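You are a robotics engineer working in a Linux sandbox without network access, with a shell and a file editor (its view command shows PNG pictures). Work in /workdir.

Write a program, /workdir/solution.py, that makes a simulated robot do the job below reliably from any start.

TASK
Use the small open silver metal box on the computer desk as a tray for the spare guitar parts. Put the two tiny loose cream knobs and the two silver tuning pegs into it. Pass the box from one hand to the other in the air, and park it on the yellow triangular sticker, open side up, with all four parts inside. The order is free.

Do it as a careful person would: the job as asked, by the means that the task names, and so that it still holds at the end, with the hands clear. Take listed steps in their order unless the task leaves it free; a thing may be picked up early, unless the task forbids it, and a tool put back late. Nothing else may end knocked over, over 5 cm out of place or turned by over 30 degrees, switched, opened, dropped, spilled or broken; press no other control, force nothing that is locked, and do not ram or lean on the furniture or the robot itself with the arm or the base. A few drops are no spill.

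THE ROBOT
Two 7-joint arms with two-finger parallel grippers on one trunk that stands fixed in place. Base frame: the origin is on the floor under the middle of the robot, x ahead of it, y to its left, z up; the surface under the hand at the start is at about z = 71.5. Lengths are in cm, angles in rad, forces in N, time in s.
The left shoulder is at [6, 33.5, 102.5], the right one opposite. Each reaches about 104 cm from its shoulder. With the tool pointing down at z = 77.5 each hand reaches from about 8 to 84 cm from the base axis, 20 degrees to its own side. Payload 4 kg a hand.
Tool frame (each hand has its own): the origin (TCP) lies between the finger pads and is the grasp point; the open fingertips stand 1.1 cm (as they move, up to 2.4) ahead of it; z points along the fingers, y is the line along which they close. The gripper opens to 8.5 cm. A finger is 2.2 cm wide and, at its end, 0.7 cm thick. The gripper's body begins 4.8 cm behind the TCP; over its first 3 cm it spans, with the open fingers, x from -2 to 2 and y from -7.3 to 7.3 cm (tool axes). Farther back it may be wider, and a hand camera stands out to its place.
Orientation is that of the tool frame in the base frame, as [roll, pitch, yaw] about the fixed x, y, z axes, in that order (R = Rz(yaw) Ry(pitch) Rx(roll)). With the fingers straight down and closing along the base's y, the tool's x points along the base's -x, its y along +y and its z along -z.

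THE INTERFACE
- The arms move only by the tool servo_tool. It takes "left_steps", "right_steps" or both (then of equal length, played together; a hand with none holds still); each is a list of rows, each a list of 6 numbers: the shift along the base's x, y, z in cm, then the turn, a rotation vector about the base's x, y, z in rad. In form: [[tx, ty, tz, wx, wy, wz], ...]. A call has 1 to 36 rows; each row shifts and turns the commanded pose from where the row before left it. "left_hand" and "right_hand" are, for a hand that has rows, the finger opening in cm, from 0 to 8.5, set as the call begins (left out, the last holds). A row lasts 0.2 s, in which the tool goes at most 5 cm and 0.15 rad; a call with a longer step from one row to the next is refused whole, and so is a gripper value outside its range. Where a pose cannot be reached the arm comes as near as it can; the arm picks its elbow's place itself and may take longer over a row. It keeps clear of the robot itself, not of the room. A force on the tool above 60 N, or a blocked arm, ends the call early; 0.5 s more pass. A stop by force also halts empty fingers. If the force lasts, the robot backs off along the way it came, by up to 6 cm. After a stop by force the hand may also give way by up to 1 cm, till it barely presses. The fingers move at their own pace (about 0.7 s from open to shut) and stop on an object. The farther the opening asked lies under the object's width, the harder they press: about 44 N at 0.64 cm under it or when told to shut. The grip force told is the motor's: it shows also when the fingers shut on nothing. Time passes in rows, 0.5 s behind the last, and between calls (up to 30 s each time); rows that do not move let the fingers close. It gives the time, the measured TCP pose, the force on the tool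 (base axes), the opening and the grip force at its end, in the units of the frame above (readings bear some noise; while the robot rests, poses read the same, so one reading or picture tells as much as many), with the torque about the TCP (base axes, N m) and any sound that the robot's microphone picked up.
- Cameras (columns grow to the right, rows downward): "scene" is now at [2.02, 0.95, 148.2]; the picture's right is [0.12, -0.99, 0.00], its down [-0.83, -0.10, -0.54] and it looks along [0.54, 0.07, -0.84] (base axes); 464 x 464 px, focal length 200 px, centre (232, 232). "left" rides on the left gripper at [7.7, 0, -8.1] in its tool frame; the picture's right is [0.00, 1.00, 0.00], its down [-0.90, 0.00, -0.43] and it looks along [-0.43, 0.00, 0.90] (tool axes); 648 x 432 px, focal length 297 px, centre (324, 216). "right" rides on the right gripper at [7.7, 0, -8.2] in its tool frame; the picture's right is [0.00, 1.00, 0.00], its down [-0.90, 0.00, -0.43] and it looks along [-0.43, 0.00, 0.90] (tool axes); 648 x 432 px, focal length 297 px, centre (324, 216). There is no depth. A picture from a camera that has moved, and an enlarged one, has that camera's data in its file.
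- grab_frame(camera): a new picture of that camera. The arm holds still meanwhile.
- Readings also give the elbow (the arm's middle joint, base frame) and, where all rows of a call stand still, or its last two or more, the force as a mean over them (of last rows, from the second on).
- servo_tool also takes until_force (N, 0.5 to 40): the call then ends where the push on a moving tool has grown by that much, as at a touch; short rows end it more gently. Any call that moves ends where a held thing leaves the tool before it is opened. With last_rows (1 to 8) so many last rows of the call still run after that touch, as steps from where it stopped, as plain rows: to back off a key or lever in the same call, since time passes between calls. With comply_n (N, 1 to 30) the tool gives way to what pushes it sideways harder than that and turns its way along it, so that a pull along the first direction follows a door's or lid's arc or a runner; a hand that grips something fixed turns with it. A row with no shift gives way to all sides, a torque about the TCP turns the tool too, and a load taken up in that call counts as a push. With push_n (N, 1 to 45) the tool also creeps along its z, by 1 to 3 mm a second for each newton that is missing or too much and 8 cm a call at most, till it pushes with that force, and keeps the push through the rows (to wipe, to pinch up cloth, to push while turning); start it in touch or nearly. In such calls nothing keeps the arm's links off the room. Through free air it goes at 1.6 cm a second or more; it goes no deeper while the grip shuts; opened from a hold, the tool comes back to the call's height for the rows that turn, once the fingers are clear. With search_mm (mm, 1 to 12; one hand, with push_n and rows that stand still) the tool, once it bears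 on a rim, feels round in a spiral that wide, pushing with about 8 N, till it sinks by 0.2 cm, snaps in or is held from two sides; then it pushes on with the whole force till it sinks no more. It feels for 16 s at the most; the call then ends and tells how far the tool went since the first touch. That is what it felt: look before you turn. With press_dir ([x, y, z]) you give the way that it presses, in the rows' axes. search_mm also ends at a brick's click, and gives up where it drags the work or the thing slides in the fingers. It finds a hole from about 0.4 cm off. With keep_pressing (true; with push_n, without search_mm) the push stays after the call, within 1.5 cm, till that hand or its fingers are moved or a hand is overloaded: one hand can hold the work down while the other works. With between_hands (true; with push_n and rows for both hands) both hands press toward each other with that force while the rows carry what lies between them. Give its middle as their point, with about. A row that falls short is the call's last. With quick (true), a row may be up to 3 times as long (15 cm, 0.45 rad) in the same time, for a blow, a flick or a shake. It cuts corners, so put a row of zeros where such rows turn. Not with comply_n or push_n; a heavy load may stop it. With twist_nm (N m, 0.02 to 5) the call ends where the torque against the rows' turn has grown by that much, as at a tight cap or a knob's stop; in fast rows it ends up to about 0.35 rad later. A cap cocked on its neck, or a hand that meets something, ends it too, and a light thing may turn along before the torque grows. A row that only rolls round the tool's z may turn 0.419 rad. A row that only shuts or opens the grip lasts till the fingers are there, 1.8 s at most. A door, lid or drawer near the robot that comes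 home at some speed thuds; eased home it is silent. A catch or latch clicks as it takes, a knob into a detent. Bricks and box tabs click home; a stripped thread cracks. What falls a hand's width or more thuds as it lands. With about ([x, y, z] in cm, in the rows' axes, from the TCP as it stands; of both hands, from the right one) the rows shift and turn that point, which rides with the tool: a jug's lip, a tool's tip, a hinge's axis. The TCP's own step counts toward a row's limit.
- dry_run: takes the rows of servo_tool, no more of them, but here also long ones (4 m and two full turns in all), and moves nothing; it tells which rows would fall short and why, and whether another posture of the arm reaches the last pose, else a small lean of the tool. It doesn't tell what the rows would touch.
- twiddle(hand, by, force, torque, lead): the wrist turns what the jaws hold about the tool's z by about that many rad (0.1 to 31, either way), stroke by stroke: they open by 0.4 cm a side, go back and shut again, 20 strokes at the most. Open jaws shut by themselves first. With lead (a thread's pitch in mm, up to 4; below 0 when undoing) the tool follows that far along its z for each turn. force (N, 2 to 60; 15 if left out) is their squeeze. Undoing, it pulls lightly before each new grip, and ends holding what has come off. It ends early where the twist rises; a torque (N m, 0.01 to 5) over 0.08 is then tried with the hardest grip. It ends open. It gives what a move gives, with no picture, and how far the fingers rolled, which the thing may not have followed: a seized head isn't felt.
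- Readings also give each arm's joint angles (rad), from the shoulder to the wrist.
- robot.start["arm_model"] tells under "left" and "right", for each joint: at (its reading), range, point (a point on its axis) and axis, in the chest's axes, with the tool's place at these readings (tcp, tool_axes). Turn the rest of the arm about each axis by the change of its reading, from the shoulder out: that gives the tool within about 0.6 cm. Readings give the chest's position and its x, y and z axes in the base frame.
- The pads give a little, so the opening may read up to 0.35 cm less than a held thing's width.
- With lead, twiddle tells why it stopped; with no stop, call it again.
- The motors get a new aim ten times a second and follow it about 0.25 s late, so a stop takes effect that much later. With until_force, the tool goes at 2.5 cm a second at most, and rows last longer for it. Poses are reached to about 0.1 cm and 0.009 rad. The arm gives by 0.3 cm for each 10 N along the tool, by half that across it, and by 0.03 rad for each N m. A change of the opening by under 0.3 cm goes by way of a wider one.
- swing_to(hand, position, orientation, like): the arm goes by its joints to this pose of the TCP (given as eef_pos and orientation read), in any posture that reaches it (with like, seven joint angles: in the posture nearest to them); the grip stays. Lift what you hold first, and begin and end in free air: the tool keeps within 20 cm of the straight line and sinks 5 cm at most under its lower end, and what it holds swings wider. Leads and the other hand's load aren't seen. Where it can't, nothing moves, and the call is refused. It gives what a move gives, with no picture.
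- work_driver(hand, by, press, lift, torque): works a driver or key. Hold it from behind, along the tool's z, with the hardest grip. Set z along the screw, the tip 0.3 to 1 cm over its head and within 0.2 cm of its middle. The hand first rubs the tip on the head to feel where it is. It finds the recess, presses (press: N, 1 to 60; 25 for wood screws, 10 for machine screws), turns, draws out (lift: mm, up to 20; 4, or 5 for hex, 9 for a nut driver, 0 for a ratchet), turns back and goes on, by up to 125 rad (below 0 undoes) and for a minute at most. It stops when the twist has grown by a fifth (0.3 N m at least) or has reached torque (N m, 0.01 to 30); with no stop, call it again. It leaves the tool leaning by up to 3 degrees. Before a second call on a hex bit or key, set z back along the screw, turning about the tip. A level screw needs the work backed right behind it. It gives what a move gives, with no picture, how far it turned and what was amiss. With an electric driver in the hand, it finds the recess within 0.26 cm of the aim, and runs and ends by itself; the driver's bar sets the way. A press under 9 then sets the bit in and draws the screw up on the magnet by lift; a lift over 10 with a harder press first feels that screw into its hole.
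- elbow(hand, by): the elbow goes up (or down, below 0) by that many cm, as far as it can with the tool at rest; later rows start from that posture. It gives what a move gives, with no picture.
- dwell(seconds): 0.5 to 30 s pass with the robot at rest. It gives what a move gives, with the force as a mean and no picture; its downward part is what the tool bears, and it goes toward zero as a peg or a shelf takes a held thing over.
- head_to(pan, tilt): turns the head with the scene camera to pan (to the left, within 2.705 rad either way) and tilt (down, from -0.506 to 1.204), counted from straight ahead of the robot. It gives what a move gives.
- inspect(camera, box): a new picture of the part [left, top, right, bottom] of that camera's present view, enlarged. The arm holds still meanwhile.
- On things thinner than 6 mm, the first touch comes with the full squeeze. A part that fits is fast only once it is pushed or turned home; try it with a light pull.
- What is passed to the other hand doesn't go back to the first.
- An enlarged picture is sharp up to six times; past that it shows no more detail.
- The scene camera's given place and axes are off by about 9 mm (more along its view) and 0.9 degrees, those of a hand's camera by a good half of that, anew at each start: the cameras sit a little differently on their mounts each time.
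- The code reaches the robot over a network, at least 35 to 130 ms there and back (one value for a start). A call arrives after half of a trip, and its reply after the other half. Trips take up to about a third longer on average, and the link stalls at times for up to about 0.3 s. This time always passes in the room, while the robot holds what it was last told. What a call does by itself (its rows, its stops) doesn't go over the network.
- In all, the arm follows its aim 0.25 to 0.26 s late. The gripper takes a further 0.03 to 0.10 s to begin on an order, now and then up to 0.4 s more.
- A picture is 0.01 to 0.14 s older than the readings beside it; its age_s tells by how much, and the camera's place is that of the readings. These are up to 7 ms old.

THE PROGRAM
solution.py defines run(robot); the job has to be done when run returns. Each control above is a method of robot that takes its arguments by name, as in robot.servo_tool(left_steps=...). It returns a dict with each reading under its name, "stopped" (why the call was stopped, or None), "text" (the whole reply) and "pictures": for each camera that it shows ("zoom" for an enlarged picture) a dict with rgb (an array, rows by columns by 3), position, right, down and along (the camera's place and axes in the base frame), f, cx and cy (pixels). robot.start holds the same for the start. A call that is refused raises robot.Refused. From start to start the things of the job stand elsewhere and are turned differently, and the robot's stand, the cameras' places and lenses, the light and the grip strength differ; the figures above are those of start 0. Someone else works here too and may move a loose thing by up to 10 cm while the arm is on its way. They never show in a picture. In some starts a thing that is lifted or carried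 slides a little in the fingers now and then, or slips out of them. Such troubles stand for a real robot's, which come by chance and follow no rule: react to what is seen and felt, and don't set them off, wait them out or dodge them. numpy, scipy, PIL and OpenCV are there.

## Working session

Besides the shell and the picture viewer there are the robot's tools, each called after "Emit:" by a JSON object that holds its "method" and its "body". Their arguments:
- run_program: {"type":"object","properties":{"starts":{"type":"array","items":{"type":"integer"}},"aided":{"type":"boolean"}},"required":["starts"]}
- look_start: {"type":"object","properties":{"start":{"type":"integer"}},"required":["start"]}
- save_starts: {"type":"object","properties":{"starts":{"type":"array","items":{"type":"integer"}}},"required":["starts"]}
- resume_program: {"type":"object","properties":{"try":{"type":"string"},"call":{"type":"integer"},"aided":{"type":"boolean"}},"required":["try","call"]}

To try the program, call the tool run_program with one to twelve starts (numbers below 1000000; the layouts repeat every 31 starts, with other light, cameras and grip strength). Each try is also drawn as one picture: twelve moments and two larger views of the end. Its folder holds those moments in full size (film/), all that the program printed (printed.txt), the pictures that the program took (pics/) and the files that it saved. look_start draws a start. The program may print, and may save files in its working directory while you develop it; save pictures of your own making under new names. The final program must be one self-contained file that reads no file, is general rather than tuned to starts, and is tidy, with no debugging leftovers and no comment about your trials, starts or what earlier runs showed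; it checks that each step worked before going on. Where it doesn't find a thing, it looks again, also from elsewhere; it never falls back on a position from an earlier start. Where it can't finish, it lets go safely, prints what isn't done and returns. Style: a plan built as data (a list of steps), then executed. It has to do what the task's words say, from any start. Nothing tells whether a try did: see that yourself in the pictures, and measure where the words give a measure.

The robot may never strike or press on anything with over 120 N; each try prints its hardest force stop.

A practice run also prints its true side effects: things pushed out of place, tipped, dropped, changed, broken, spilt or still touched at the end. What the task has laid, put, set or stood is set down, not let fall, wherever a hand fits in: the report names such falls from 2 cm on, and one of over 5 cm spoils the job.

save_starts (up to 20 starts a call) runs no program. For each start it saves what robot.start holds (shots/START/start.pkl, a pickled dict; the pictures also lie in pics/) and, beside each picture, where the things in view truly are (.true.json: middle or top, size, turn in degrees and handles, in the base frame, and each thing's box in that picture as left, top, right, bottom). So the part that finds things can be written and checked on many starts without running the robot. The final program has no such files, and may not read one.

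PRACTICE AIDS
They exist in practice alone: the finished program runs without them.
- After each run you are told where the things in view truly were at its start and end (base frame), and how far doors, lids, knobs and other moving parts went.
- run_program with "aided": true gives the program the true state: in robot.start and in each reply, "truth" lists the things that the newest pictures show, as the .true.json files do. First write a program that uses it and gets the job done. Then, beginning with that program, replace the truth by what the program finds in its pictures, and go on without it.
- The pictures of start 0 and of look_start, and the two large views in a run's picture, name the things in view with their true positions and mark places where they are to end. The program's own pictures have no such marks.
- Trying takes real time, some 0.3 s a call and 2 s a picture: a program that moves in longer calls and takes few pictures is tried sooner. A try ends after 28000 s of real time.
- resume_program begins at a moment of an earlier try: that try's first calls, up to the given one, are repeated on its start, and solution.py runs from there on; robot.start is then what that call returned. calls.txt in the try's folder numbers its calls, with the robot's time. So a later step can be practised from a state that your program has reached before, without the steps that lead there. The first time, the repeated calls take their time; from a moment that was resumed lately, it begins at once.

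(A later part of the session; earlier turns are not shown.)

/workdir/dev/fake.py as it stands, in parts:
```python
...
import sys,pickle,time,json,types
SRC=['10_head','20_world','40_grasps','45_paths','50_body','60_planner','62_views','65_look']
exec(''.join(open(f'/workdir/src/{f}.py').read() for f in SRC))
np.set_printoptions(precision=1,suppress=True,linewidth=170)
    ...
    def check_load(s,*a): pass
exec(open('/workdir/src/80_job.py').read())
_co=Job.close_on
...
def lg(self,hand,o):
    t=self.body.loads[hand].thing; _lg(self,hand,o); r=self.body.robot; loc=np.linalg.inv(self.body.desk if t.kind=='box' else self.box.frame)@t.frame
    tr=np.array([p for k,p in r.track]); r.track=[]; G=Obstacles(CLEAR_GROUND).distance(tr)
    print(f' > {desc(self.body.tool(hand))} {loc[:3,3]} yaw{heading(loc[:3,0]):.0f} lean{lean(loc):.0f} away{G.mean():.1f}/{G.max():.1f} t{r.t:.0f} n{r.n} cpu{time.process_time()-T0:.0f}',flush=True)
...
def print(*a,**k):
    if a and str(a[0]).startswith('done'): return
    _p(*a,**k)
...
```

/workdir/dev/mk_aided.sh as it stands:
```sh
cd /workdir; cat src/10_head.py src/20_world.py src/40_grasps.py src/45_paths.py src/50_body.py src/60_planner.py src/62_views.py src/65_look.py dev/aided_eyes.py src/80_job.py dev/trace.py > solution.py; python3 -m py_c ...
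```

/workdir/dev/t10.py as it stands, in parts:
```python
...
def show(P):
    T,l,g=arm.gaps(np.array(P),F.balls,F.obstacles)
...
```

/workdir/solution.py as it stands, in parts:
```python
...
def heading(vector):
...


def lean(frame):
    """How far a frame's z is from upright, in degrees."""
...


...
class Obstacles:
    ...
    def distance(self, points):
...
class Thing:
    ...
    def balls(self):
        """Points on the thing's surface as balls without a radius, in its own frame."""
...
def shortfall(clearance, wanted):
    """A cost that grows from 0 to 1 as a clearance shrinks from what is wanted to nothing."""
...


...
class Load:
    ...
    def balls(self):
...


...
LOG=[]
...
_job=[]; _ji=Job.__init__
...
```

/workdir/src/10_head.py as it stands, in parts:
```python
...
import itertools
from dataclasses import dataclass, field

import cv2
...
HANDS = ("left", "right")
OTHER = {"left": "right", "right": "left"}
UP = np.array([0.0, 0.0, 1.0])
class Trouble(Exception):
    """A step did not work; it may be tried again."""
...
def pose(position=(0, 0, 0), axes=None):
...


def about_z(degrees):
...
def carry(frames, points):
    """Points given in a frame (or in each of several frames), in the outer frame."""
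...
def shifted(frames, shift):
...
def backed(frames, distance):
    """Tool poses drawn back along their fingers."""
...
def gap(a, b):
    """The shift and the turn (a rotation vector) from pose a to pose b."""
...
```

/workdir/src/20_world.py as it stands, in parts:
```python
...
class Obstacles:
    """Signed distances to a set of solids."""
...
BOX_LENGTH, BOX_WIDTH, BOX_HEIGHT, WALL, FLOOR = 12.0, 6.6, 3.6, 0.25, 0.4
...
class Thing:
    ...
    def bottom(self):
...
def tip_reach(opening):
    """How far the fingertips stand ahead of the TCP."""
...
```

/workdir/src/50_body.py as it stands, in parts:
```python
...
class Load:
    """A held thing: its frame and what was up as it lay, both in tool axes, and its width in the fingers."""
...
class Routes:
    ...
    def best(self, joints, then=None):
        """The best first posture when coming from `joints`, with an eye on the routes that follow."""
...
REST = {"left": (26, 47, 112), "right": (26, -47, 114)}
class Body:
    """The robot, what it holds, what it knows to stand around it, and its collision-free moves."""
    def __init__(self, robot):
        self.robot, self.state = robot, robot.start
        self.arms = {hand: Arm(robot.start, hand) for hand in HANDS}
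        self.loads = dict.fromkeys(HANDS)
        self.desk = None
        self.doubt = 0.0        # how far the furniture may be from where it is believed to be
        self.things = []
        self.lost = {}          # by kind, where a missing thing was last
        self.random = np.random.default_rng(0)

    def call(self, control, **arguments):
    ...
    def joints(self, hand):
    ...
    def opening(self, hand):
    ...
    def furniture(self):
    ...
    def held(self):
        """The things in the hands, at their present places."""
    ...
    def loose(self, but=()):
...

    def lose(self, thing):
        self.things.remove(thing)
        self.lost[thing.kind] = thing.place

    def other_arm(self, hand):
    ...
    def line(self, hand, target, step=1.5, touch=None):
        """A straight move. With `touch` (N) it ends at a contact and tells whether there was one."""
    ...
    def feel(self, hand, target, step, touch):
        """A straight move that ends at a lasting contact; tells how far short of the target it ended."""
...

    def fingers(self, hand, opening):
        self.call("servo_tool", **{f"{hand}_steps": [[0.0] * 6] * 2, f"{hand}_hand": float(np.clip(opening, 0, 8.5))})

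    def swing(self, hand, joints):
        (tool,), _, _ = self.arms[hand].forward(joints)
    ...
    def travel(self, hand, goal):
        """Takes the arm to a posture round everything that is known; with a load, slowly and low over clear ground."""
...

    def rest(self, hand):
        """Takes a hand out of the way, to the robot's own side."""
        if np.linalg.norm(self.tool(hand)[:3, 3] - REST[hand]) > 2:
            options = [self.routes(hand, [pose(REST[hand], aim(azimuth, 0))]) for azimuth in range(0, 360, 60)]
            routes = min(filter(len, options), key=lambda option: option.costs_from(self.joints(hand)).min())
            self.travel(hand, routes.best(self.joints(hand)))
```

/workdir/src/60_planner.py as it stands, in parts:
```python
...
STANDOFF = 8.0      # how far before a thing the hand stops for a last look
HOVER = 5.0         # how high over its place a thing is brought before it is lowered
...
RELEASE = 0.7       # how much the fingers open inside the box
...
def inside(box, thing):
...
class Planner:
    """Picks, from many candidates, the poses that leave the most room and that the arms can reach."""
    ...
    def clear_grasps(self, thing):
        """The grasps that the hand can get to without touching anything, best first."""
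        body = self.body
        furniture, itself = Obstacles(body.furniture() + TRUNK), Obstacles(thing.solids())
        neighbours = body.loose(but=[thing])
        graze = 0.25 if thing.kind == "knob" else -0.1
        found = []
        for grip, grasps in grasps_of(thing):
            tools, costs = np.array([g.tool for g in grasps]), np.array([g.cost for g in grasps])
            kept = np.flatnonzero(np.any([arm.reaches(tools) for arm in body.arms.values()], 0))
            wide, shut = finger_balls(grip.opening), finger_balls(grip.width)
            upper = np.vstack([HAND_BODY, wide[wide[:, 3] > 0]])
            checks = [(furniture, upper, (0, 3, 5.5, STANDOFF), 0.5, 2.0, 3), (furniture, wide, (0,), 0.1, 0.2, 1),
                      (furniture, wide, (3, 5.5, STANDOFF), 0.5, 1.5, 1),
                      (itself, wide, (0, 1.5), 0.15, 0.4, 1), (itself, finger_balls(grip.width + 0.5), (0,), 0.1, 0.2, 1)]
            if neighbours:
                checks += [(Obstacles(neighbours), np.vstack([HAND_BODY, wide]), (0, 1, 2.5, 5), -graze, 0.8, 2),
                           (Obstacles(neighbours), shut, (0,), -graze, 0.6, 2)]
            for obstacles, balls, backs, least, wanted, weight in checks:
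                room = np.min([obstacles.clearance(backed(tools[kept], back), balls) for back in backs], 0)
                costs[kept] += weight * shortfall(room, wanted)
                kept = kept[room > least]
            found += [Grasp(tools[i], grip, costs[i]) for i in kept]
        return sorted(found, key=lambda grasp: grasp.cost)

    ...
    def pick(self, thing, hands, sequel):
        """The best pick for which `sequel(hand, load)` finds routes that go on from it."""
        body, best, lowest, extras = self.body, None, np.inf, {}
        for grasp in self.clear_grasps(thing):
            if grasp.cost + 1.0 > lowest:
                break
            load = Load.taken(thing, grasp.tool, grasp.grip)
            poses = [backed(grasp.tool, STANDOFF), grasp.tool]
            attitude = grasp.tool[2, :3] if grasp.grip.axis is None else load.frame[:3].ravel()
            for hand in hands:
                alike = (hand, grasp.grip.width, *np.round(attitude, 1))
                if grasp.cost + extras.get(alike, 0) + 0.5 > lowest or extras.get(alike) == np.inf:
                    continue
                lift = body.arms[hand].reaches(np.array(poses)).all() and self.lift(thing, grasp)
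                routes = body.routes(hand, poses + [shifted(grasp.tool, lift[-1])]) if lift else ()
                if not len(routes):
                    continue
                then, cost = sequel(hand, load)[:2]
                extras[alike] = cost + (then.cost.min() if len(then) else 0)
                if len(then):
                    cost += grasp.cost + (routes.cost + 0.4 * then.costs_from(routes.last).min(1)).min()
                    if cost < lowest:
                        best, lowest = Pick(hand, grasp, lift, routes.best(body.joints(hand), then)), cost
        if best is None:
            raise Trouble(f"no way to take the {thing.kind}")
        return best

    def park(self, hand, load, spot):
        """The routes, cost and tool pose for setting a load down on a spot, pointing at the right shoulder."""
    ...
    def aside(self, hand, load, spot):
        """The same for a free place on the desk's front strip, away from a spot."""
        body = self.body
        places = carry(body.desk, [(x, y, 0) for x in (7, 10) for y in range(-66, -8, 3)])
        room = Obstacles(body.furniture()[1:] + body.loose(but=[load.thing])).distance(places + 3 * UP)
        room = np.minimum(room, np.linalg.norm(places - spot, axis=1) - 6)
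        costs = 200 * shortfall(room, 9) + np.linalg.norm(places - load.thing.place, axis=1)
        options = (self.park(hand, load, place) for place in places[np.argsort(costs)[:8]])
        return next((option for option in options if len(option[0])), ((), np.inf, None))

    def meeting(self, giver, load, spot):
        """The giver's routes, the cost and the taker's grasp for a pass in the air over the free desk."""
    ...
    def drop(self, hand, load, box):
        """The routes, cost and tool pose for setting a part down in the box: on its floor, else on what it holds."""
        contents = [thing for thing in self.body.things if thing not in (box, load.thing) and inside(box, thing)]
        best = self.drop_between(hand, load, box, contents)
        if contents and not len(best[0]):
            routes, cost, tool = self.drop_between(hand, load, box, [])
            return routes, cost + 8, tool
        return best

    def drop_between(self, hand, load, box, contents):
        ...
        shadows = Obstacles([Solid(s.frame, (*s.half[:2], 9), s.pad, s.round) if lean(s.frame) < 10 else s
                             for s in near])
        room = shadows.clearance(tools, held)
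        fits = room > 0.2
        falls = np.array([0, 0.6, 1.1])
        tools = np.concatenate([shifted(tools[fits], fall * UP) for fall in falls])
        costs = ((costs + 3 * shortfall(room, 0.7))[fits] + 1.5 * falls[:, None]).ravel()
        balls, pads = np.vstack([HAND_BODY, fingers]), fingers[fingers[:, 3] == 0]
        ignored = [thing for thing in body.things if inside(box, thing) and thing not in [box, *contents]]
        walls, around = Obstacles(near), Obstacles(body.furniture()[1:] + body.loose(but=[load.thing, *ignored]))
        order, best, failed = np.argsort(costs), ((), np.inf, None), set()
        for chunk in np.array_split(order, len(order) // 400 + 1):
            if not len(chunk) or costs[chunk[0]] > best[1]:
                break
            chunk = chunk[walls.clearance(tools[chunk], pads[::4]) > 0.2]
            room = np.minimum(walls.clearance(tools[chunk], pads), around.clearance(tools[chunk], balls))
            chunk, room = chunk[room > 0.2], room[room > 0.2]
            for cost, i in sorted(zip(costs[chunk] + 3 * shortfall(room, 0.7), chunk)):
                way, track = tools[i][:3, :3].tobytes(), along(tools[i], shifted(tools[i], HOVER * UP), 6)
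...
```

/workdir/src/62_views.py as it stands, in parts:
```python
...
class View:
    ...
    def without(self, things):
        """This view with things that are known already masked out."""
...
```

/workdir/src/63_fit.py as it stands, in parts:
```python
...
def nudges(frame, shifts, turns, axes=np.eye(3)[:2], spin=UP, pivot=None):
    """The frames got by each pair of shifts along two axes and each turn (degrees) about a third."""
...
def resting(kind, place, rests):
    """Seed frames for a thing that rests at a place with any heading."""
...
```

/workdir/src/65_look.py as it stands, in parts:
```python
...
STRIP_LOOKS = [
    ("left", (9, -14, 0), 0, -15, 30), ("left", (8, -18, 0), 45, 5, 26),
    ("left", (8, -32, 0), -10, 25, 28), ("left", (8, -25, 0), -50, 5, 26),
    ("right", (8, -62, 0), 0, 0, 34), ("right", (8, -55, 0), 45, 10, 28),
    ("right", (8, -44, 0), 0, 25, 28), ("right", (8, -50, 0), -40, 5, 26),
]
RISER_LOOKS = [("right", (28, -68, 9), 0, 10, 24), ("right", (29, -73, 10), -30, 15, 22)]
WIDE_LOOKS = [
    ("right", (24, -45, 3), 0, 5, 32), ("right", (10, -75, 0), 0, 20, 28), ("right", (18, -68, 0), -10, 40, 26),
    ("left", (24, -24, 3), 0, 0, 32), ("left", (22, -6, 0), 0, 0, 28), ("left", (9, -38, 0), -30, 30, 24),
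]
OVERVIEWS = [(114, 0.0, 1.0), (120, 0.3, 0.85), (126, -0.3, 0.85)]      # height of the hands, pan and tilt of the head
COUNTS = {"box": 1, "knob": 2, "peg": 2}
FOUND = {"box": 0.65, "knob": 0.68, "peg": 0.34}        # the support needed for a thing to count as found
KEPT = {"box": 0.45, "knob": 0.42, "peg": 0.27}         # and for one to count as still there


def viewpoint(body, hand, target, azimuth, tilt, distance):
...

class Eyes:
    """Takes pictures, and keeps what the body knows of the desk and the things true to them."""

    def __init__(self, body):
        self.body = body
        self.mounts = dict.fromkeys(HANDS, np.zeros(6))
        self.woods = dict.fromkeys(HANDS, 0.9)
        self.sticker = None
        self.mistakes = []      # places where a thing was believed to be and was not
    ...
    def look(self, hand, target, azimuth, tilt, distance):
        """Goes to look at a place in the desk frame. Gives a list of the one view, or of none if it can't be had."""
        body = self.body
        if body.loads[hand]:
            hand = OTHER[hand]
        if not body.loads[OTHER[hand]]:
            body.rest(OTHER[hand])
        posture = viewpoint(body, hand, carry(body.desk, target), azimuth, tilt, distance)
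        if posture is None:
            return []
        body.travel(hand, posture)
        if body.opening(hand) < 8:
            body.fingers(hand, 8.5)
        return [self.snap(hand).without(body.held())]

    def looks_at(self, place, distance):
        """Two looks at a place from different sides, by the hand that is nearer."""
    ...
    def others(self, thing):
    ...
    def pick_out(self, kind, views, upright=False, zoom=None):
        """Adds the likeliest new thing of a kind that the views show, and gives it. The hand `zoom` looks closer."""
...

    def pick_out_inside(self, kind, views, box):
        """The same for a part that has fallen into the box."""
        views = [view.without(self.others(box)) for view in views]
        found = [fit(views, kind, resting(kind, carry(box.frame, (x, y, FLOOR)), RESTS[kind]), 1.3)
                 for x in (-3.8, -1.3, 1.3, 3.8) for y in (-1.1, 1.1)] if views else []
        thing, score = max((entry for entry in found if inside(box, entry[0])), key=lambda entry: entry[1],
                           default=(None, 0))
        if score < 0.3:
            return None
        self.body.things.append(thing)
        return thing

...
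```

```bash
cd /workdir; python3 - <<'EOF'
def sub(f,a,b):
    s=open(f).read(); assert s.count(a)==1,(f,a,s.count(a)); open(f,'w').write(s.replace(a,b))
f='src/50_body.py'
sub(f,'''        self.lost = {}          # by kind, where a missing thing was last
''','''        self.contents = []      # the parts in the box, in its frame; they are not among the things
        self.lost = {}          # by kind, the frame in which a missing thing was last
''')
sub(f,'self.lost[thing.kind] = thing.place','self.lost[thing.kind] = thing.frame')
sub(f,'''    def lose(self, thing):''','''    def known(self, kind):
        return [thing for thing in self.things if thing.kind == kind]

    def stowed(self, box):
        return [Thing(part.kind, box.frame @ part.frame) for part in self.contents]

    def stow(self, part, box):
        self.things.remove(part)
        part.frame = np.linalg.inv(box.frame) @ part.frame
        self.contents.append(part)

    def lose(self, thing):''')
f='src/60_planner.py'
sub(f,'''        contents = [thing for thing in self.body.things if thing not in (box, load.thing) and inside(box, thing)]
''','''        contents = self.body.stowed(box)
''')
sub(f,'''        ignored = [thing for thing in body.things if inside(box, thing) and thing not in [box, *contents]]
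        walls, around = Obstacles(near), Obstacles(body.furniture()[1:] + body.loose(but=[load.thing, *ignored]))
''','''        walls, around = Obstacles(near), Obstacles(body.furniture()[1:] + body.loose(but=[load.thing]))
''')
f='src/65_look.py'
s=open(f).read(); i=s.index('    def pick_out_inside(')
open(f,'w').write(s[:i]+'''    def pick_out_inside(self, kind, box):
        """Looks into the box for a part that has fallen in, and tells whether there is one."""
        body = self.body
        views = [self.snap(view.hand, box.place + UP, 7).without(self.others(box) + body.stowed(box))
                 for look in self.looks_at(box.place, 22) for view in self.look(*look)]
        found = [fit(views, kind, resting(kind, carry(box.frame, (x, y, FLOOR)), RESTS[kind]), 1.3)
                 for x in (-3.8, -1.3, 1.3, 3.8) for y in (-1.1, 1.1)]
        part, score = max(found, key=lambda entry: entry[1] * inside(box, entry[0]))
        if score < SEEN_INSIDE or not inside(box, part):
            return False
        body.things.append(part)
        body.stow(part, box)
        return True

    def search(self, kind):
        """Looks for a missing thing where it was last, then all over the desk. Gives None if it lies in the box."""
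        body, last = self.body, self.body.lost.get(kind)
        looks = STRIP_LOOKS[4:] + RISER_LOOKS + WIDE_LOOKS + STRIP_LOOKS[:4]
        pairs = [looks[i:i + 2] for i in range(0, len(looks), 2)]
        if last is not None:
            pairs.sort(key=lambda pair: np.linalg.norm(carry(body.desk, pair[0][1]) - last[:3, 3]))
            pairs.insert(0, self.looks_at(last[:3, 3], 30))
        beside = [box for box in body.known("box") if last is not None and np.linalg.norm(last[:2, 3] - box.place[:2]) < 12]
        thing = self.pick_out(kind, [self.snap(hand) for hand in HANDS]) if kind == "box" else None
        while not thing:
            if not pairs:
                raise Trouble(f"the {kind} was not found")
            views = [view for look in pairs.pop(0) for view in self.look(*look)]
            thing = views and self.pick_out(kind, views, zoom=views[-1].hand)
            if not thing and beside and self.pick_out_inside(kind, beside.pop()):
                return None
        if kind == "box" and last is not None and thing.frame[:3, 0] @ last[:3, 0] < 0:
            thing.frame = thing.frame @ pose(axes=about_z(180))
        return thing

    def find(self, kind):
        """The box, or the next part of a kind to be taken; None if that turns out to lie in the box."""
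        thing = max(self.body.known(kind), key=lambda thing: thing.place[1], default=None)
        if thing and not thing.views and kind != "box":
            for view in self.look(*self.looks_at(thing.place, 22)[1]):
                if not self.check(view.hand, thing):
                    thing = None
        return thing or self.search(kind)

    def check(self, hand, thing):
        """Looks whether a thing is still there and corrects its place; if it is not, it counts as lost."""
        body, kind = self.body, thing.kind
        view = self.snap(hand) if kind == "box" else self.snap(hand, carry(thing.frame, UP), 4)
        view = view.without(self.others(thing))
        seeds = nudges(thing.frame, [0], (0, -8, 8), pivot=carry(thing.frame, UP))
        seen, score = fit([view], kind, list(seeds), 1.2)
        if score < KEPT[kind]:
            self.mistakes.append(thing.place)
            body.lose(thing)
            return False
        unmoved = np.linalg.norm(carry(seen.frame, UP) - carry(thing.frame, UP)) < 0.7
        thing.views = (thing.views[-8:] if unmoved else []) + [view]
        thing.frame = fit(thing.views, kind, [seen.frame], 0.3)[0].frame
        return True

    def check_load(self, viewer, holder):
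        """Corrects a held thing's place between the pads, where it may have shifted or turned."""
        load, tool = self.body.loads[holder], self.body.tool(holder)
        kind, pivot = load.thing.kind, carry(tool, (0, 0, tip_reach(load.width) - 1))
        freedom = {"axes": tool[:3, [0, 2]].T, "spin": tool[:3, 1], "pivot": pivot}
        view = self.snap(viewer) if kind == "box" else self.snap(viewer, pivot, 4)
        seeds = nudges(tool @ load.frame, [0], range(-21, 22, 7), **freedom)
        seen, score = fit([view], kind, list(seeds), 2.5 if kind == "box" else 0.5, **freedom)
        if kind == "box" and score > KEPT[kind]:
            load.frame = np.linalg.inv(tool) @ seen.frame
            load.up = load.frame[:3, 2]

    def check_stowed(self, hand, part, box):
        """Looks how a part that was let go has come to rest in the box. It keeps the view that shows it there."""
        view = self.snap(hand, carry(part.frame, UP), 4).without(self.body.stowed(box))
        place = carry(box.frame, carry(np.linalg.inv(box.frame), part.place) * (1, 1, 0) + FLOOR * UP)
        for seeds in ([part.frame], resting(part.kind, place, RESTS[part.kind])):
            seen, score = fit([view], part.kind, seeds, 0.9)
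            if score > SEEN_INSIDE and inside(box, seen):
                part.frame, part.views = seen.frame, [view]
                return


''')
sub(f,'''COUNTS = {"box": 1, "knob": 2, "peg": 2}
''','')
sub(f,'''# and for one to count as still there
''','''# and for one to count as still there
SEEN_INSIDE = 0.3                                       # and for a part against the box's metal
''')
sub(f,'''        body = self.body
        if target is None:
            picture''','''        body = self.body
        body.held()
        if target is None:
            picture''')
sub('src/10_head.py','from dataclasses import dataclass, field\n','from collections import Counter\nfrom dataclasses import dataclass, field\nfrom typing import Callable\n')
EOF
cat > src/80_job.py <<'EOF'
# ---------------------------------------------------------------- the job

class Job:
    """The actions of the plan and the tests of their results. Each action can be begun again after trouble."""

    def __init__(self, robot):
        self.body = Body(robot)
        self.planner = Planner(self.body)
        self.eyes = Eyes(self.body)
        self.has_passed = self.has_reviewed = False

    def holder(self, kind):
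        return next((hand for hand, load in self.body.loads.items() if load and load.thing.kind == kind), None)

    def in_the_way(self):
        return [thing for thing in self.body.things
                if thing.kind != "box" and np.linalg.norm(thing.place - self.eyes.sticker) < 7]

    # Tests.

    def surveyed(self):
        return self.eyes.sticker is not None

    def sticker_free(self):
        return self.parked() or self.holder("box") or not self.in_the_way()

    def passed(self):
        return self.has_passed

    def parked(self):
        return not self.holder("box") and any(np.linalg.norm(box.place - self.eyes.sticker) < 1.3
                                              for box in self.body.known("box"))

    def stowed(self, kind, count):
        return sum(part.kind == kind for part in self.body.contents) >= count

    def reviewed(self):
        return self.has_reviewed

    def hands_clear(self):
        return all(map(self.body.at_rest, HANDS))

    # Parts of actions.

    def close_on(self, hand, thing, tool, grip):
        """Moves in from the standoff, shuts the fingers and checks that they hold the thing."""
        body = self.body
        body.line(hand, backed(tool, STANDOFF / 2))
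        blocked = body.feel(hand, tool, step=0.5, touch=5) > 0.45
        if not blocked:
            body.fingers(hand, 0)
        width = body.opening(hand)
        if blocked or not grip.width - 0.4 < width < grip.width + 0.7:
            body.fingers(hand, grip.opening)
            body.line(hand, backed(body.tool(hand), STANDOFF))
            thing.views = []
            raise Trouble(f"the {hand} hand " + ("was blocked" if blocked else f"shut to {width:.2f} cm")
                          + f" at the {thing.kind}")
        body.loads[hand] = Load.taken(thing, tool, grip)
        body.loads[hand].width = width

    def take(self, thing, hands, sequel):
        """Picks a thing up, after a last look at it from close by. Tells which hand holds it."""
        body = self.body
        for _ in range(4):
            pick = self.planner.pick(thing, hands, sequel)
            hand, grip, before = pick.hand, pick.grasp.grip, thing.frame
            body.rest(OTHER[hand])
            body.fingers(hand, min(grip.opening, body.opening(hand)))
            body.travel(hand, pick.posture)
            body.fingers(hand, grip.opening)
            if not self.eyes.check(hand, thing):
                raise Trouble(f"the {thing.kind} is no longer where it was seen")
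            if grip.axis is None:
                tool = shifted(pick.grasp.tool, carry(thing.frame, grip.point) - carry(before, grip.point))
            else:
                tool = thing.frame @ np.linalg.inv(before) @ pick.grasp.tool
            shift, turn = gap(pick.grasp.tool, tool)
            if np.linalg.norm(shift) < 0.5 and np.linalg.norm(turn) < 0.1:
                self.close_on(hand, thing, tool, grip)
                for near in body.things:
                    if np.linalg.norm(near.place - thing.place) < 5:
                        near.views = []
                for shift in pick.lift:
                    body.line(hand, shifted(tool, shift), step=0.8)
                self.eyes.check_load(hand, hand)
                return hand
        raise Trouble(f"the {thing.kind} does not stay in place")

    def let_go(self, hand, opening):
        self.body.held()
        self.body.loads[hand] = None
        self.body.fingers(hand, opening)
        self.has_reviewed = False

    def set_down(self, hand, choose):
        """Stands a load on the desk, at the tool pose that a method of the planner chooses."""
        body, load = self.body, self.body.loads[hand]
        for _ in range(3):
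            routes, _, tool = choose(hand, load, self.eyes.sticker)
            if tool is None:
                raise Trouble(f"no room to set the {load.thing.kind} down")
            aimed = tool @ load.frame
            if not body.loads[OTHER[hand]]:
                body.rest(OTHER[hand])
            body.travel(hand, routes.best(body.joints(hand)))
            self.eyes.check_load(hand, hand)
            shift, turn = gap(tool, aimed @ np.linalg.inv(load.frame))
            if np.linalg.norm(shift) < 1 and np.linalg.norm(turn) < 0.1:
                break
        tool = aimed @ np.linalg.inv(load.frame)
        body.line(hand, shifted(tool, 2.5 * UP))
        if body.feel(hand, shifted(tool, -0.5 * UP), step=0.25, touch=3) > 1.2:
            body.line(hand, shifted(tool, HOVER * UP))
            raise Trouble(f"something is under the {load.thing.kind}")
        self.let_go(hand, load.grip.opening)
        load.thing.frame = aimed
        body.line(hand, backed(body.tool(hand), STANDOFF))
        self.eyes.check(hand, load.thing)

    def put_aside(self, kinds=("knob", "peg")):
        for kind in kinds:
            if self.holder(kind):
                self.set_down(self.holder(kind), self.planner.aside)

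    # Actions.

    def look_around(self):
        self.eyes.survey()

    def free_sticker(self):
        self.put_aside()
        for part in self.in_the_way()[:1]:
            self.take(part, HANDS, lambda hand, load: self.planner.aside(hand, load, self.eyes.sticker))
            self.put_aside()

    def pass_box(self):
        body, planner, spot = self.body, self.planner, self.eyes.sticker
        self.put_aside()
        giver, taker = "right", "left"
        if not body.loads[giver]:
            self.take(self.eyes.find("box"), [giver], lambda hand, load: planner.meeting(hand, load, spot))
        load = body.loads[giver]
        body.rest(taker)
        routes, _, take = planner.meeting(giver, load, spot)
        if take is None:
            self.put_aside(["box"])
            raise Trouble("no place to pass the box")
        body.travel(giver, routes.best(body.joints(giver)))
        self.eyes.check_load(giver, giver)
        tool = body.tool(giver) @ load.frame @ take.tool
        routes = body.routes(taker, [backed(tool, STANDOFF), tool], body.other_arm(taker))
        if not len(routes):
            raise Trouble("the box is out of the other hand's reach")
        body.fingers(taker, take.grip.opening)
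        taken = Load.taken(Thing("box", np.eye(4)), take.tool, take.grip)
        body.travel(taker, routes.best(body.joints(taker), planner.park(taker, taken, spot)[0] or None))
        self.eyes.check_load(taker, giver)
        body.held()
        self.close_on(taker, load.thing, load.thing.frame @ take.tool, take.grip)
        self.let_go(giver, load.grip.opening)
        body.line(giver, backed(body.tool(giver), STANDOFF))
        self.has_passed = True
        self.eyes.check_load(taker, taker)

    def park_box(self):
        self.put_aside()
        if not self.holder("box"):
            box = self.eyes.find("box")
            if self.parked():
                return
            self.take(box, ["left"], lambda hand, load: self.planner.park(hand, load, self.eyes.sticker))
        self.set_down(self.holder("box"), self.planner.park)

    def stow(self, kind, _):
        body, planner = self.body, self.planner
        box, hand = self.eyes.find("box"), self.holder(kind)
        if not hand:
            self.put_aside()
            part = self.eyes.find(kind)
            if part is None:
                return
            hand = self.take(part, HANDS, lambda hand, load: planner.drop(hand, load, box))
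        load = body.loads[hand]
        for _ in range(4):
            box = self.eyes.find("box")
            routes, _, tool = planner.drop(hand, load, box)
            if tool is None:
                self.put_aside()
                raise Trouble(f"no way to bring the {kind} into the box")
            before = box.frame
            if not body.loads[OTHER[hand]]:
                body.rest(OTHER[hand])
            body.travel(hand, routes.best(body.joints(hand)))
            if self.eyes.check(hand, box) and np.linalg.norm(box.place - before[:3, 3]) < 0.6:
                break
        else:
            raise Trouble("the box does not stay in place")
        tool = box.frame @ np.linalg.inv(before) @ tool
        body.line(hand, shifted(tool, (HOVER - 0.5) * UP))
        body.feel(hand, tool, step=0.5, touch=2.5)
        if body.held() and load.thing.bottom() - box.place[2] > FLOOR + 2:
            body.line(hand, shifted(tool, HOVER * UP), step=0.8)
            self.put_aside()
            raise Trouble(f"the {kind} was stopped above the box's floor")
        self.let_go(hand, load.width + RELEASE)
        body.line(hand, shifted(tool, HOVER * UP), step=0.8)
        self.eyes.check_stowed(hand, load.thing, box)
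        body.stow(load.thing, box)

    def review(self):
        """Looks at the box once more, and round it for any part that was not seen to lie in it."""
        body, eyes = self.body, self.eyes
        box = eyes.find("box")
        views = [view for look in eyes.looks_at(box.place, 28) for view in eyes.look(*look)]
        if not views or not eyes.check(views[-1].hand, box):
            raise Trouble("the box was not seen where it was parked")
        for part in [part for part in body.contents if not part.views]:
            if eyes.pick_out(part.kind, views, zoom=views[-1].hand):
                body.contents.remove(part)
                raise Trouble(f"a {part.kind} lies beside the box")
        self.has_reviewed = True

    def clear_hands(self):
        """Takes both hands away, after setting down whatever they still hold."""
        self.put_aside(["knob", "peg", "box"])
        for hand in HANDS:
            self.body.rest(hand)


@dataclass(frozen=True)
class Step:
    name: str
    action: Callable
    done: Callable
    arguments: tuple = ()
    needs: Callable = Job.surveyed


PLAN = [
    Step("find the desk and the things on it", Job.look_around, Job.surveyed, needs=lambda job: True),
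    Step("take parts off the sticker", Job.free_sticker, Job.sticker_free),
    Step("pass the box from the right hand to the left", Job.pass_box, Job.passed),
    Step("park the box on the sticker", Job.park_box, Job.parked, needs=Job.passed),
    Step("put the first knob into the box", Job.stow, Job.stowed, ("knob", 1), Job.parked),
    Step("put the second knob into the box", Job.stow, Job.stowed, ("knob", 2), Job.parked),
    Step("put the first peg into the box", Job.stow, Job.stowed, ("peg", 1), Job.parked),
    Step("put the second peg into the box", Job.stow, Job.stowed, ("peg", 2), Job.parked),
    Step("look the result over", Job.review, Job.reviewed, needs=Job.parked),
    Step("take the hands away", Job.clear_hands, Job.hands_clear),
]
ATTEMPTS = 6


def run(robot):
    """Always works on the first step that is not done, so that what has come undone is done again."""
    job, attempts = Job(robot), Counter()

    def undone():
        return [step for step in PLAN if not (step.needs(job) and step.done(job, *step.arguments))]

    while step := next((step for step in undone() if step.needs(job) and attempts[step] < ATTEMPTS), None):
        attempts[step] += 1
        try:
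            step.action(job, *step.arguments)
        except Trouble as trouble:
            print(f"trouble in '{step.name}': {trouble}")
    for step in undone():
        print("not done:", step.name)
    if not undone():
        print("the box stands on the sticker with all four parts in it")
EOF
python3 - <<'EOF'
def sub(f,a,b):
    s=open(f).read(); assert s.count(a)==1,(f,a,s.count(a)); open(f,'w').write(s.replace(a,b))
f='/workdir/src/50_body.py'
sub(f,'''    def rest(self, hand):
        """Takes a hand out of the way, to the robot's own side."""
        if np.linalg.norm(self.tool(hand)[:3, 3] - REST[hand]) > 2:
''','''    def at_rest(self, hand):
        return np.linalg.norm(self.tool(hand)[:3, 3] - REST[hand]) < 2

    def rest(self, hand):
        """Takes an empty hand out of the way, to the robot's own side."""
        if not self.at_rest(hand) and not self.loads[hand]:
''')
sub(f,'''    def fingers(self, hand, opening):
        self.call("servo_tool", **{f"{hand}_steps": [[0.0] * 6] * 2, f"{hand}_hand": float(np.clip(opening, 0, 8.5))})
''','''    def fingers(self, hand, opening):
        if abs(opening - self.opening(hand)) > 0.15:
            self.call("servo_tool", **{f"{hand}_steps": [[0.0] * 6] * 2, f"{hand}_hand": float(np.clip(opening, 0, 8.5))})
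''')
for f,a in(('/workdir/src/80_job.py','''            if not body.loads[OTHER[hand]]:
                body.rest(OTHER[hand])
'''),('/workdir/src/65_look.py','''        if not body.loads[OTHER[hand]]:
            body.rest(OTHER[hand])
''')):
    s=open(f).read(); ind=a[:len(a)-len(a.lstrip())]; open(f,'w').write(s.replace(a,ind+'body.rest(OTHER[hand])\n'))
sub('/workdir/src/65_look.py','''        if body.opening(hand) < 8:
            body.fingers(hand, 8.5)
''','''        body.fingers(hand, 8.5)
''')
f='/workdir/dev/fake.py'
s=open(f).read()
s=s.replace("SRC=['10_head','20_world','40_grasps','45_paths','50_body','60_planner','62_views','65_look']\nexec(''.join(open(f'/workdir/src/{f}.py').read() for f in SRC))","import glob\nfor f in sorted(glob.glob('/workdir/src/[1-6]*.py')): exec(compile(open(f).read(),f,'exec'))")
i=s.index('class Eyes:'); j=s.index("exec(open('/workdir/src/80_job.py')")
s=s[:i]+'''RealEyes=Eyes
class Eyes(RealEyes):
    def __init__(s,body): RealEyes.__init__(s,body); body.robot.body=body
    def snap(s,hand,*a): return types.SimpleNamespace(hand=hand,without=lambda t:types.SimpleNamespace(hand=hand))
    def survey(s):
        b=s.body; T=b.robot.T; g=lambda n:[t for t in T if t['name']==n]
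        m=g('wireless microphone')[0]['centre']; b.desk=pose((m[0]-8.2,m[1]+40.4,71.5))
        for h in HANDS: b.line(h,shifted(b.tool(h),UP*(114-b.tool(h)[2,3])),step=3)
        b.doubt=1.5
        for v in STRIP_LOOKS:
            if not s.look(*v): print('no view',v)
        b.doubt=0
        for v in RISER_LOOKS:
            if not s.look(*v): print('no view',v)
        t=g('open pedal shell')[0]; box=Thing('box',pose((*t['centre'][:2],71.5),about_z(t['yaw']+90)))
        pegs=[Thing('peg',pose((*t['centre'][:2],71.5),about_z(t['yaw'])),[1]) for t in g('spare tuning peg')]
        knobs=[Thing('knob',b.desk@pose(p),[1]) for p in[(30.3,-74.4,9.9),(29.8,-76.1,9.9)]]
        b.things=[box]+pegs+knobs; t=g('triangle sticker')[0]; s.sticker=np.array([*t['centre'][:2],71.5])-1.5*about_z(t['yaw'])[:,1]
        print(f'  survey t{b.robot.t:.0f} cpu{time.process_time()-T0:.0f}')
    def check(s,h,t): t.views=[1]; return True
    def check_load(s,*a): pass
    def check_stowed(s,h,p,b): p.views=[1]
'''+s[j:]
s=s.replace("self.box.frame)@t.frame","self.body.known('box')[0].frame)@t.frame").replace("startswith('done')","startswith('the box stands')")
open(f,'w').write(s)
EOF
cd dev; export OMP_NUM_THREADS=1; (timeout 550 python3 fake.py 4 1 0 > /tmp/a.txt 2>&1 & timeout 550 python3 fake.py 2 6 7 > /tmp/b.txt 2>&1; wait); cat /tmp/a.txt /tmp/b.txt
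```

```text
start 4
  survey t63 cpu6
  r takes box w0.25 az   1 t28 ;  l takes box w6.6 az -75 t28 ; > az  15 t28  [  7. -22.   6.] yaw105 lean0 away5.1/6.2 t95 n41 cpu23
 > az  48 t28  [ 8.8 -4.5 -0.5] yaw-132 lean0 away4.0/5.9 t120 n53 cpu27
trouble in 'put the first knob into the box': no way to take the knob
trouble in 'put the first knob into the box': no way to take the knob
trouble in 'put the first knob into the box': no way to take the knob
trouble in 'put the first knob into the box': no way to take the knob
trouble in 'put the first knob into the box': no way to take the knob
trouble in 'put the first knob into the box': no way to take the knob
trouble in 'put the second knob into the box': no way to take the knob
trouble in 'put the second knob into the box': no way to take the knob
trouble in 'put the second knob into the box': no way to take the knob
trouble in 'put the second knob into the box': no way to take the knob
trouble in 'put the second knob into the box': no way to take the knob
trouble in 'put the second knob into the box': no way to take the knob
  l takes peg w0.6 az   0 t 0 ; > az-138 t 0  [3.3 0.  0.5] yaw-57 lean0 away4.4/7.5 t140 n66 cpu64
  l takes peg w0.6 az  10 t48 ; > az -42 t48  [0.3 0.  0.5] yaw-64 lean0 away5.3/8.5 t182 n91 cpu76
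not done: put the first knob into the box
not done: put the second knob into the box
start 1
  survey t69 cpu6
  r takes box w6.6 az-104 t20 ;  l takes box w6.6 az-135 t20 ; > az  45 t20  [  7. -22.   6.] yaw-135 lean0 away3.6/6.0 t106 n40 cpu15
 > az  61 t20  [ 3.3 -5.7 -0.5] yaw61 lean0 away4.0/5.7 t131 n52 cpu17
  r takes knob w1.1 az -70 t48 ; > az  61 t40  [3.9 0.  0.5] yaw70 lean8 away6.4/18.0 t170 n76 cpu28
  r takes knob w1.1 az -40 t35 ; > az  61 t35  [ 1.8 -0.   0.5] yaw40 lean0 away4.9/13.9 t218 n106 cpu40
  l takes peg w0.6 az   0 t 0 ; > az -24 t 0  [-3.3  0.   0.5] yaw-108 lean0 away5.9/7.6 t249 n122 cpu46
  l takes peg w0.6 az  20 t35 ; > az  91 t35  [-0.6 -0.5  0.5] yaw-90 lean0 away5.6/7.7 t279 n141 cpu60
start 0
  survey t54 cpu4
  r takes box w6.6 az-128 t10 ;  l takes box w6.6 az-135 t28 ; > az  45 t10  [  7. -22.   6.] yaw-135 lean0 away4.8/6.0 t92 n32 cpu25
 > az  59 t28  [ 7.6 -4.9 -0.5] yaw59 lean0 away3.6/5.1 t114 n43 cpu26
  r takes knob w1.1 az -70 t48 ; > az  59 t40  [3.9 0.  0.5] yaw70 lean8 away6.4/17.2 t155 n68 cpu37
  r takes knob w1.1 az -40 t35 ; > az  59 t35  [1.8 0.  0.5] yaw40 lean0 away5.0/11.3 t201 n96 cpu49
  l takes peg w0.6 az 180 t 0 ; > az -42 t 0  [-3.3  0.   0.5] yaw-98 lean0 away4.7/7.8 t228 n112 cpu55
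  l takes peg w0.6 az  30 t48 ; > az  59 t48  [-0.9  0.5  0.5] yaw85 lean0 away4.6/7.9 t262 n135 cpu64
start 2
  survey t55 cpu5
  r takes box w6.6 az-122 t10 ;  l takes box w6.6 az-135 t28 ; > az  45 t10  [  7. -22.   6.] yaw45 lean0 away4.7/6.0 t94 n32 cpu56
 > az  34 t28  [13.6 -6.8 -0.5] yaw-146 lean0 away4.1/7.3 t116 n43 cpu58
  r takes knob w1.1 az -70 t48 ; > az  34 t40  [-3.9 -0.   0.5] yaw-110 lean8 away6.7/17.2 t153 n66 cpu70
  r takes knob w1.1 az -40 t35 ; > az  34 t35  [-1.8 -0.   0.5] yaw-140 lean0 away5.2/11.0 t203 n95 cpu83
  l takes peg w0.6 az   0 t 0 ; > az  75 t 0  [3.3 0.  0.5] yaw-56 lean0 away4.2/7.0 t240 n112 cpu90
  l takes peg w0.6 az  20 t35 ; > az  64 t35  [0.6 0.5 0.5] yaw98 lean0 away4.9/8.0 t277 n136 cpu106
start 6
  survey t48 cpu4
  r takes box w6.6 az-120 t20 ;  l takes box w6.6 az-135 t20 ; > az  45 t20  [ 10. -16.   6.] yaw45 lean0 away4.2/6.4 t86 n34 cpu21
 > az-133 t20  [13.6 -6.8 -0.5] yaw47 lean0 away3.2/5.7 t101 n43 cpu22
  r takes knob w1.1 az -70 t48 ; > az  47 t40  [3.9 0.  0.5] yaw70 lean8 away6.2/16.6 t139 n66 cpu32
  r takes knob w1.1 az -40 t35 ; > az  47 t35  [ 1.8 -0.   0.5] yaw40 lean0 away5.4/10.9 t191 n96 cpu44
  l takes peg w0.6 az   0 t 0 ; > az-119 t 0  [-3.3 -0.   0.5] yaw123 lean0 away3.6/6.0 t225 n111 cpu50
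  l takes peg w0.6 az  10 t42 ; > az  47 t40  [-1.2  0.5  0.5] yaw115 lean2 away5.0/8.1 t278 n136 cpu63
start 7
  survey t55 cpu4
  r takes box w6.6 az   8 t28 ;  l takes box w6.6 az-120 t20 ; > az  60 t28  [  7. -16.   6.] yaw-120 lean0 away4.0/6.0 t92 n37 cpu27
 > az-126 t20  [13.6 -6.8 -0.5] yaw-126 lean0 away2.7/5.0 t111 n47 cpu29
  r takes knob w1.1 az -70 t48 ; > az  54 t40  [-3.9 -0.   0.5] yaw-110 lean8 away6.9/18.9 t149 n69 cpu41
  r takes knob w1.1 az -40 t35 ; > az  54 t35  [-1.8 -0.   0.5] yaw-140 lean0 away5.2/9.9 t195 n97 cpu54
  l takes peg w0.6 az   0 t 0 ; > az 178 t 0  [3.3 0.  0.5] yaw-76 lean0 away4.6/7.5 t234 n114 cpu60
  l takes peg w0.6 az  10 t35 ; > az   9 t40  [0.8 0.1 0.7] yaw-82 lean5 away4.7/8.3 t266 n135 cpu80
```

```bash
cd /workdir; python3 - <<'EOF'
def sub(f,a,b):
    s=open(f).read(); assert s.count(a)==1,(f,a,s.count(a)); open(f,'w').write(s.replace(a,b))
f='src/60_planner.py'
sub(f,'''        """The same for a free place on the desk's front strip, away from a spot."""
        body = self.body
        places = carry(body.desk, [(x, y, 0) for x in (7, 10) for y in range(-66, -8, 3)])
        room = Obstacles(body.furniture()[1:] + body.loose(but=[load.thing])).distance(places + 3 * UP)
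        room = np.minimum(room, np.linalg.norm(places - spot, axis=1) - 6)
        costs = 200 * shortfall(room, 9) + np.linalg.norm(places - load.thing.place, axis=1)
''','''        """The same for a free place on the desk's front strip, clear of a spot and in reach of both hands."""
        body = self.body
        places = carry(body.desk, [(x, y, 0) for x in (6, 9, 12) for y in range(-66, -8, 2)])
        room = Obstacles(body.furniture()[1:] + body.loose(but=[load.thing])).distance(places + 3 * UP)
        room = np.minimum(room, np.linalg.norm(places - spot, axis=1) - 7)
        costs = 200 * shortfall(room, 8) + np.linalg.norm(places - carry(body.desk, (8, -26, 0)), axis=1)
''')
f='src/80_job.py'
sub(f,'''            hand = self.take(part, HANDS, lambda hand, load: planner.drop(hand, load, box))
''','''            hand = self.take(part, HANDS, lambda hand, load: planner.drop(hand, load, box),
                             lambda hand, load: planner.aside(hand, load, self.eyes.sticker))
''')
sub(f,'''    def take(self, thing, hands, sequel):
        """Picks a thing up, after a last look at it from close by. Tells which hand holds it."""
        body = self.body
        for _ in range(4):
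            pick = self.planner.pick(thing, hands, sequel)
''','''    def take(self, thing, hands, *sequels):
        """Picks a thing up for the first sequel that can be done, after a look from close by. Tells the hand."""
        body = self.body
        for _ in range(4):
            pick = next(filter(None, (self.planner.pick(thing, hands, sequel) for sequel in sequels)), None)
            if pick is None:
                thing.views = []
                raise Trouble(f"no way to take the {thing.kind}")
''')
sub(f,'''                self.put_aside()
                raise Trouble(f"no way to bring the {kind} into the box")
''','''                self.put_aside()
                return
''')
sub(f,'''    def stow(self, kind, _):
''','''    def stow(self, kind, _):
        """Puts a part into the box. A hand that cannot reach in there sets it down for the other one."""
''')
sub('src/60_planner.py','''        if best is None:
            raise Trouble(f"no way to take the {thing.kind}")
''','')
sub('src/60_planner.py','''finds routes that go on from it."""''','''finds routes that go on from it, or None."""''')
EOF
cat > dev/trace.py <<'EOF'


import pickle, time as _time, sys as _sys
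_f=open('trace.txt','w',buffering=1); _print=print; LOG=[]; _job=[]; _n=[0]; _truth=[None]; _sc=[]
def print(*a,**k):
    _print(*a,**k,file=_f)
    if not str(a[0]).startswith('  '): _print(*a,**k)
np.set_printoptions(precision=2,suppress=True,linewidth=170)
NAMES={'open pedal shell':'box','spare guitar knob':'knob','spare tuning peg':'peg'}
def _L(p):
    d=_job[0].body.desk; return p if d is None else carry(np.linalg.inv(d),p)
_call=Body.call
def _traced(self,control,**k):
    _n[0]+=1; r=_call(self,control,**k)
    if r.get('pictures') and 'truth' in r: _truth[0]=r['truth']
    if 'left_eef_pos' in r:
        h=k.get('hand') or('left' if 'left_steps' in k else 'right'); T=self.tool(h)
        snd=[v for kk,v in r.items() if 'sound' in kk or 'heard' in kk]
        print(f"    #{_n[0]} t{r['time_s']} {control[:5]} {h[0]} {_L(T[:3,3])} az{heading(T[:3,2]):.0f} t{np.degrees(np.arccos(min(1,-T[2,2]))):.0f} w{r[h+'_width']} F{np.linalg.norm(r[h+'_contact_force']):.1f} {snd or ''} {'STOP '+str(r['stopped'])[-60:] if r['stopped'] else ''}")
    return r
Body.call=_traced
_snap=Eyes.snap
def _sn(s,hand,*a):
    v=_snap(s,hand,*a); b=s.body
    fr=_sys._getframe(1); tag=fr.f_code.co_name
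    LOG.append(dict(n=_n[0],tag=tag,cam=hand,zoom=bool(a),focal=v.focal,centre=v.centre,told=v.told,truth=_truth[0],desk=b.desk,
        things=[(t.kind,t.frame) for t in b.things],contents=[(t.kind,t.frame) for t in b.contents],loads={h:l and(l.thing.kind,l.frame,l.width) for h,l in b.loads.items()},
        st={k:x for k,x in b.state.items() if k not in('pictures','text','truth','arm_model')}))
    return v
Eyes.snap=_sn
_fit=fit
def fit(*a,**k):
    r=_fit(*a,**k); _sc.append((round(float(r[1]),2),r[0])); return r
def _err(t,seen=None):
    c=[x for l in LOG[::-1] for x in(l['truth'] or []) if NAMES.get(x['name'])==t.kind] if seen else [x for x in _truth[0] or [] if NAMES.get(x['name'])==t.kind]
    if not c: return ''
    bl=t.balls(); P=carry(t.frame,bl[:,:3]); mid=carry(t.frame,(0,0,{'box':1.8,'knob':.9,'peg':1.5}[t.kind]))
    x=min(c,key=lambda x:np.linalg.norm(mid-x['centre'])); dy=heading(t.frame[:3,0])-x['yaw']-(90 if t.kind=='box' else 0); m=180 if t.kind=='box' else 360
    return f"err{mid-x['centre']}"+('' if t.kind=='knob' else f" yaw{(dy+m/2)%m-m/2:.0f}")+f" lean{lean(t.frame):.0f}/{x['tilt']}"
def _wrap(name,show):
    f=getattr(Eyes,name)
    def g(s,*a,**k):
        n=len(_sc); t0=_time.process_time(); r=f(s,*a,**k); print(f'  {name} #{_n[0]}',[x[0] for x in _sc[n:]],show(s,r,[x[1] for x in _sc[n:]],*a),f'{_time.process_time()-t0:.0f}s'); return r
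    setattr(Eyes,name,g)
_wrap('pick_out',lambda s,r,F,kind,*a:f'{kind} '+(f'{_L(r.place)} {_err(r,1)}' if r else 'NONE '+str([_L(t.place).round() for t in F])))
_wrap('pick_out_inside',lambda s,r,F,kind,*a:f'{kind} {r}')
_wrap('check',lambda s,r,F,h,t:f'{t.kind} {r} {_L(t.place)} {_err(t)}')
_wrap('check_load',lambda s,r,F,v,h:f'{F[0].kind} moved{(np.linalg.inv(LOG[-1]["loads"][h][1])@np.linalg.inv(s.body.tool(h))@F[0].frame)[:3,3]} {_err(F[0])}')
_wrap('check_stowed',lambda s,r,F,h,t,b:f'{t.kind} seen={bool(t.views)} {carry(np.linalg.inv(b.frame),t.place)} {_err(t)}')
def _sv(s,r,F):
    m=[t['centre'] for t in s.body.robot.start.get('truth',[]) if t['name']=='wireless microphone']
    return f"desk {s.body.desk[:3,3]} yaw{heading(s.body.desk[:3,0]):.1f} true {m and(m[0][0]-8.2,m[0][1]+40.4)} sticker {_L(s.sticker)} {s.mounts} {s.woods}"
_wrap('survey',_sv)
_ji=Job.__init__
def _j(s,r): _ji(s,r); _job.append(s)
Job.__init__=_j
_run=run
def run(robot):
    try: _run(robot)
    finally:
        print('cpu',round(_time.process_time()),'sim',_job[0].body.state['time_s']); _f.close(); e=_job[0].eyes
        pickle.dump(dict(log=LOG,mounts=e.mounts,woods=e.woods,desk=e.body.desk),open('log.pkl','wb'))
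EOF
cat > dev/mk.sh <<'EOF'
cd /workdir; cat src/*.py $1 > solution.py; python3 -m py_compile solution.py; wc -l solution.py
EOF
sh dev/mk.sh dev/trace.py; cd dev; export OMP_NUM_THREADS=1; timeout 500 python3 fake.py 4; python3 -m pyflakes ../solution.py 2>&1 | head
```

```text
2065 solution.py
start 4
  survey t63 cpu6
  r takes box w0.25 az   1 t28 ;  l takes box w6.6 az -75 t28 ; > az  15 t28  [  7. -22.   6.] yaw105 lean0 away5.1/6.2 t95 n41 cpu25
 > az  48 t28  [ 8.8 -4.5 -0.5] yaw-132 lean0 away4.0/5.9 t120 n53 cpu28
  r takes knob w1.1 az -30 t28 ; > az   6 t28  [17.2 15.9 -0.5] yaw168 lean0 away8.1/23.8 t162 n77 cpu42
  l takes knob w1.1 az   0 t20 ; > az  48 t20  [-3.9  0.   0.5] yaw-144 lean0 away5.4/7.0 t193 n95 cpu69
  r takes knob w1.1 az -50 t48F; > az  48 t48F [-1.8 -0.   1.1] yaw-130 lean0 away11.2/24.2 t243 n124 cpu80
  l takes peg w0.6 az   0 t 0 ; > az-138 t 0  [3.3 0.  0.5] yaw-57 lean0 away4.9/8.0 t273 n141 cpu87
  l takes peg w0.6 az  10 t48 ; > az -57 t40  [ 0.5 -0.1  1.4] yaw-79 lean8 away5.3/8.4 t315 n166 cpu98
python3.13: No module named pyflakes
```

```bash
cd /workdir/dev; export OMP_NUM_THREADS=1; mkdir -p /tmp/fk; (nohup nice python3 fake.py 8 9 10 11 12 13 14 15 16 17 18 19 > /tmp/fk/a.txt 2>&1 &); (nohup nice python3 fake.py 20 21 22 23 24 25 26 27 28 29 30 3 5 > /tmp/fk/b.txt 2>&1 &)
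```

```text
(no output)
```

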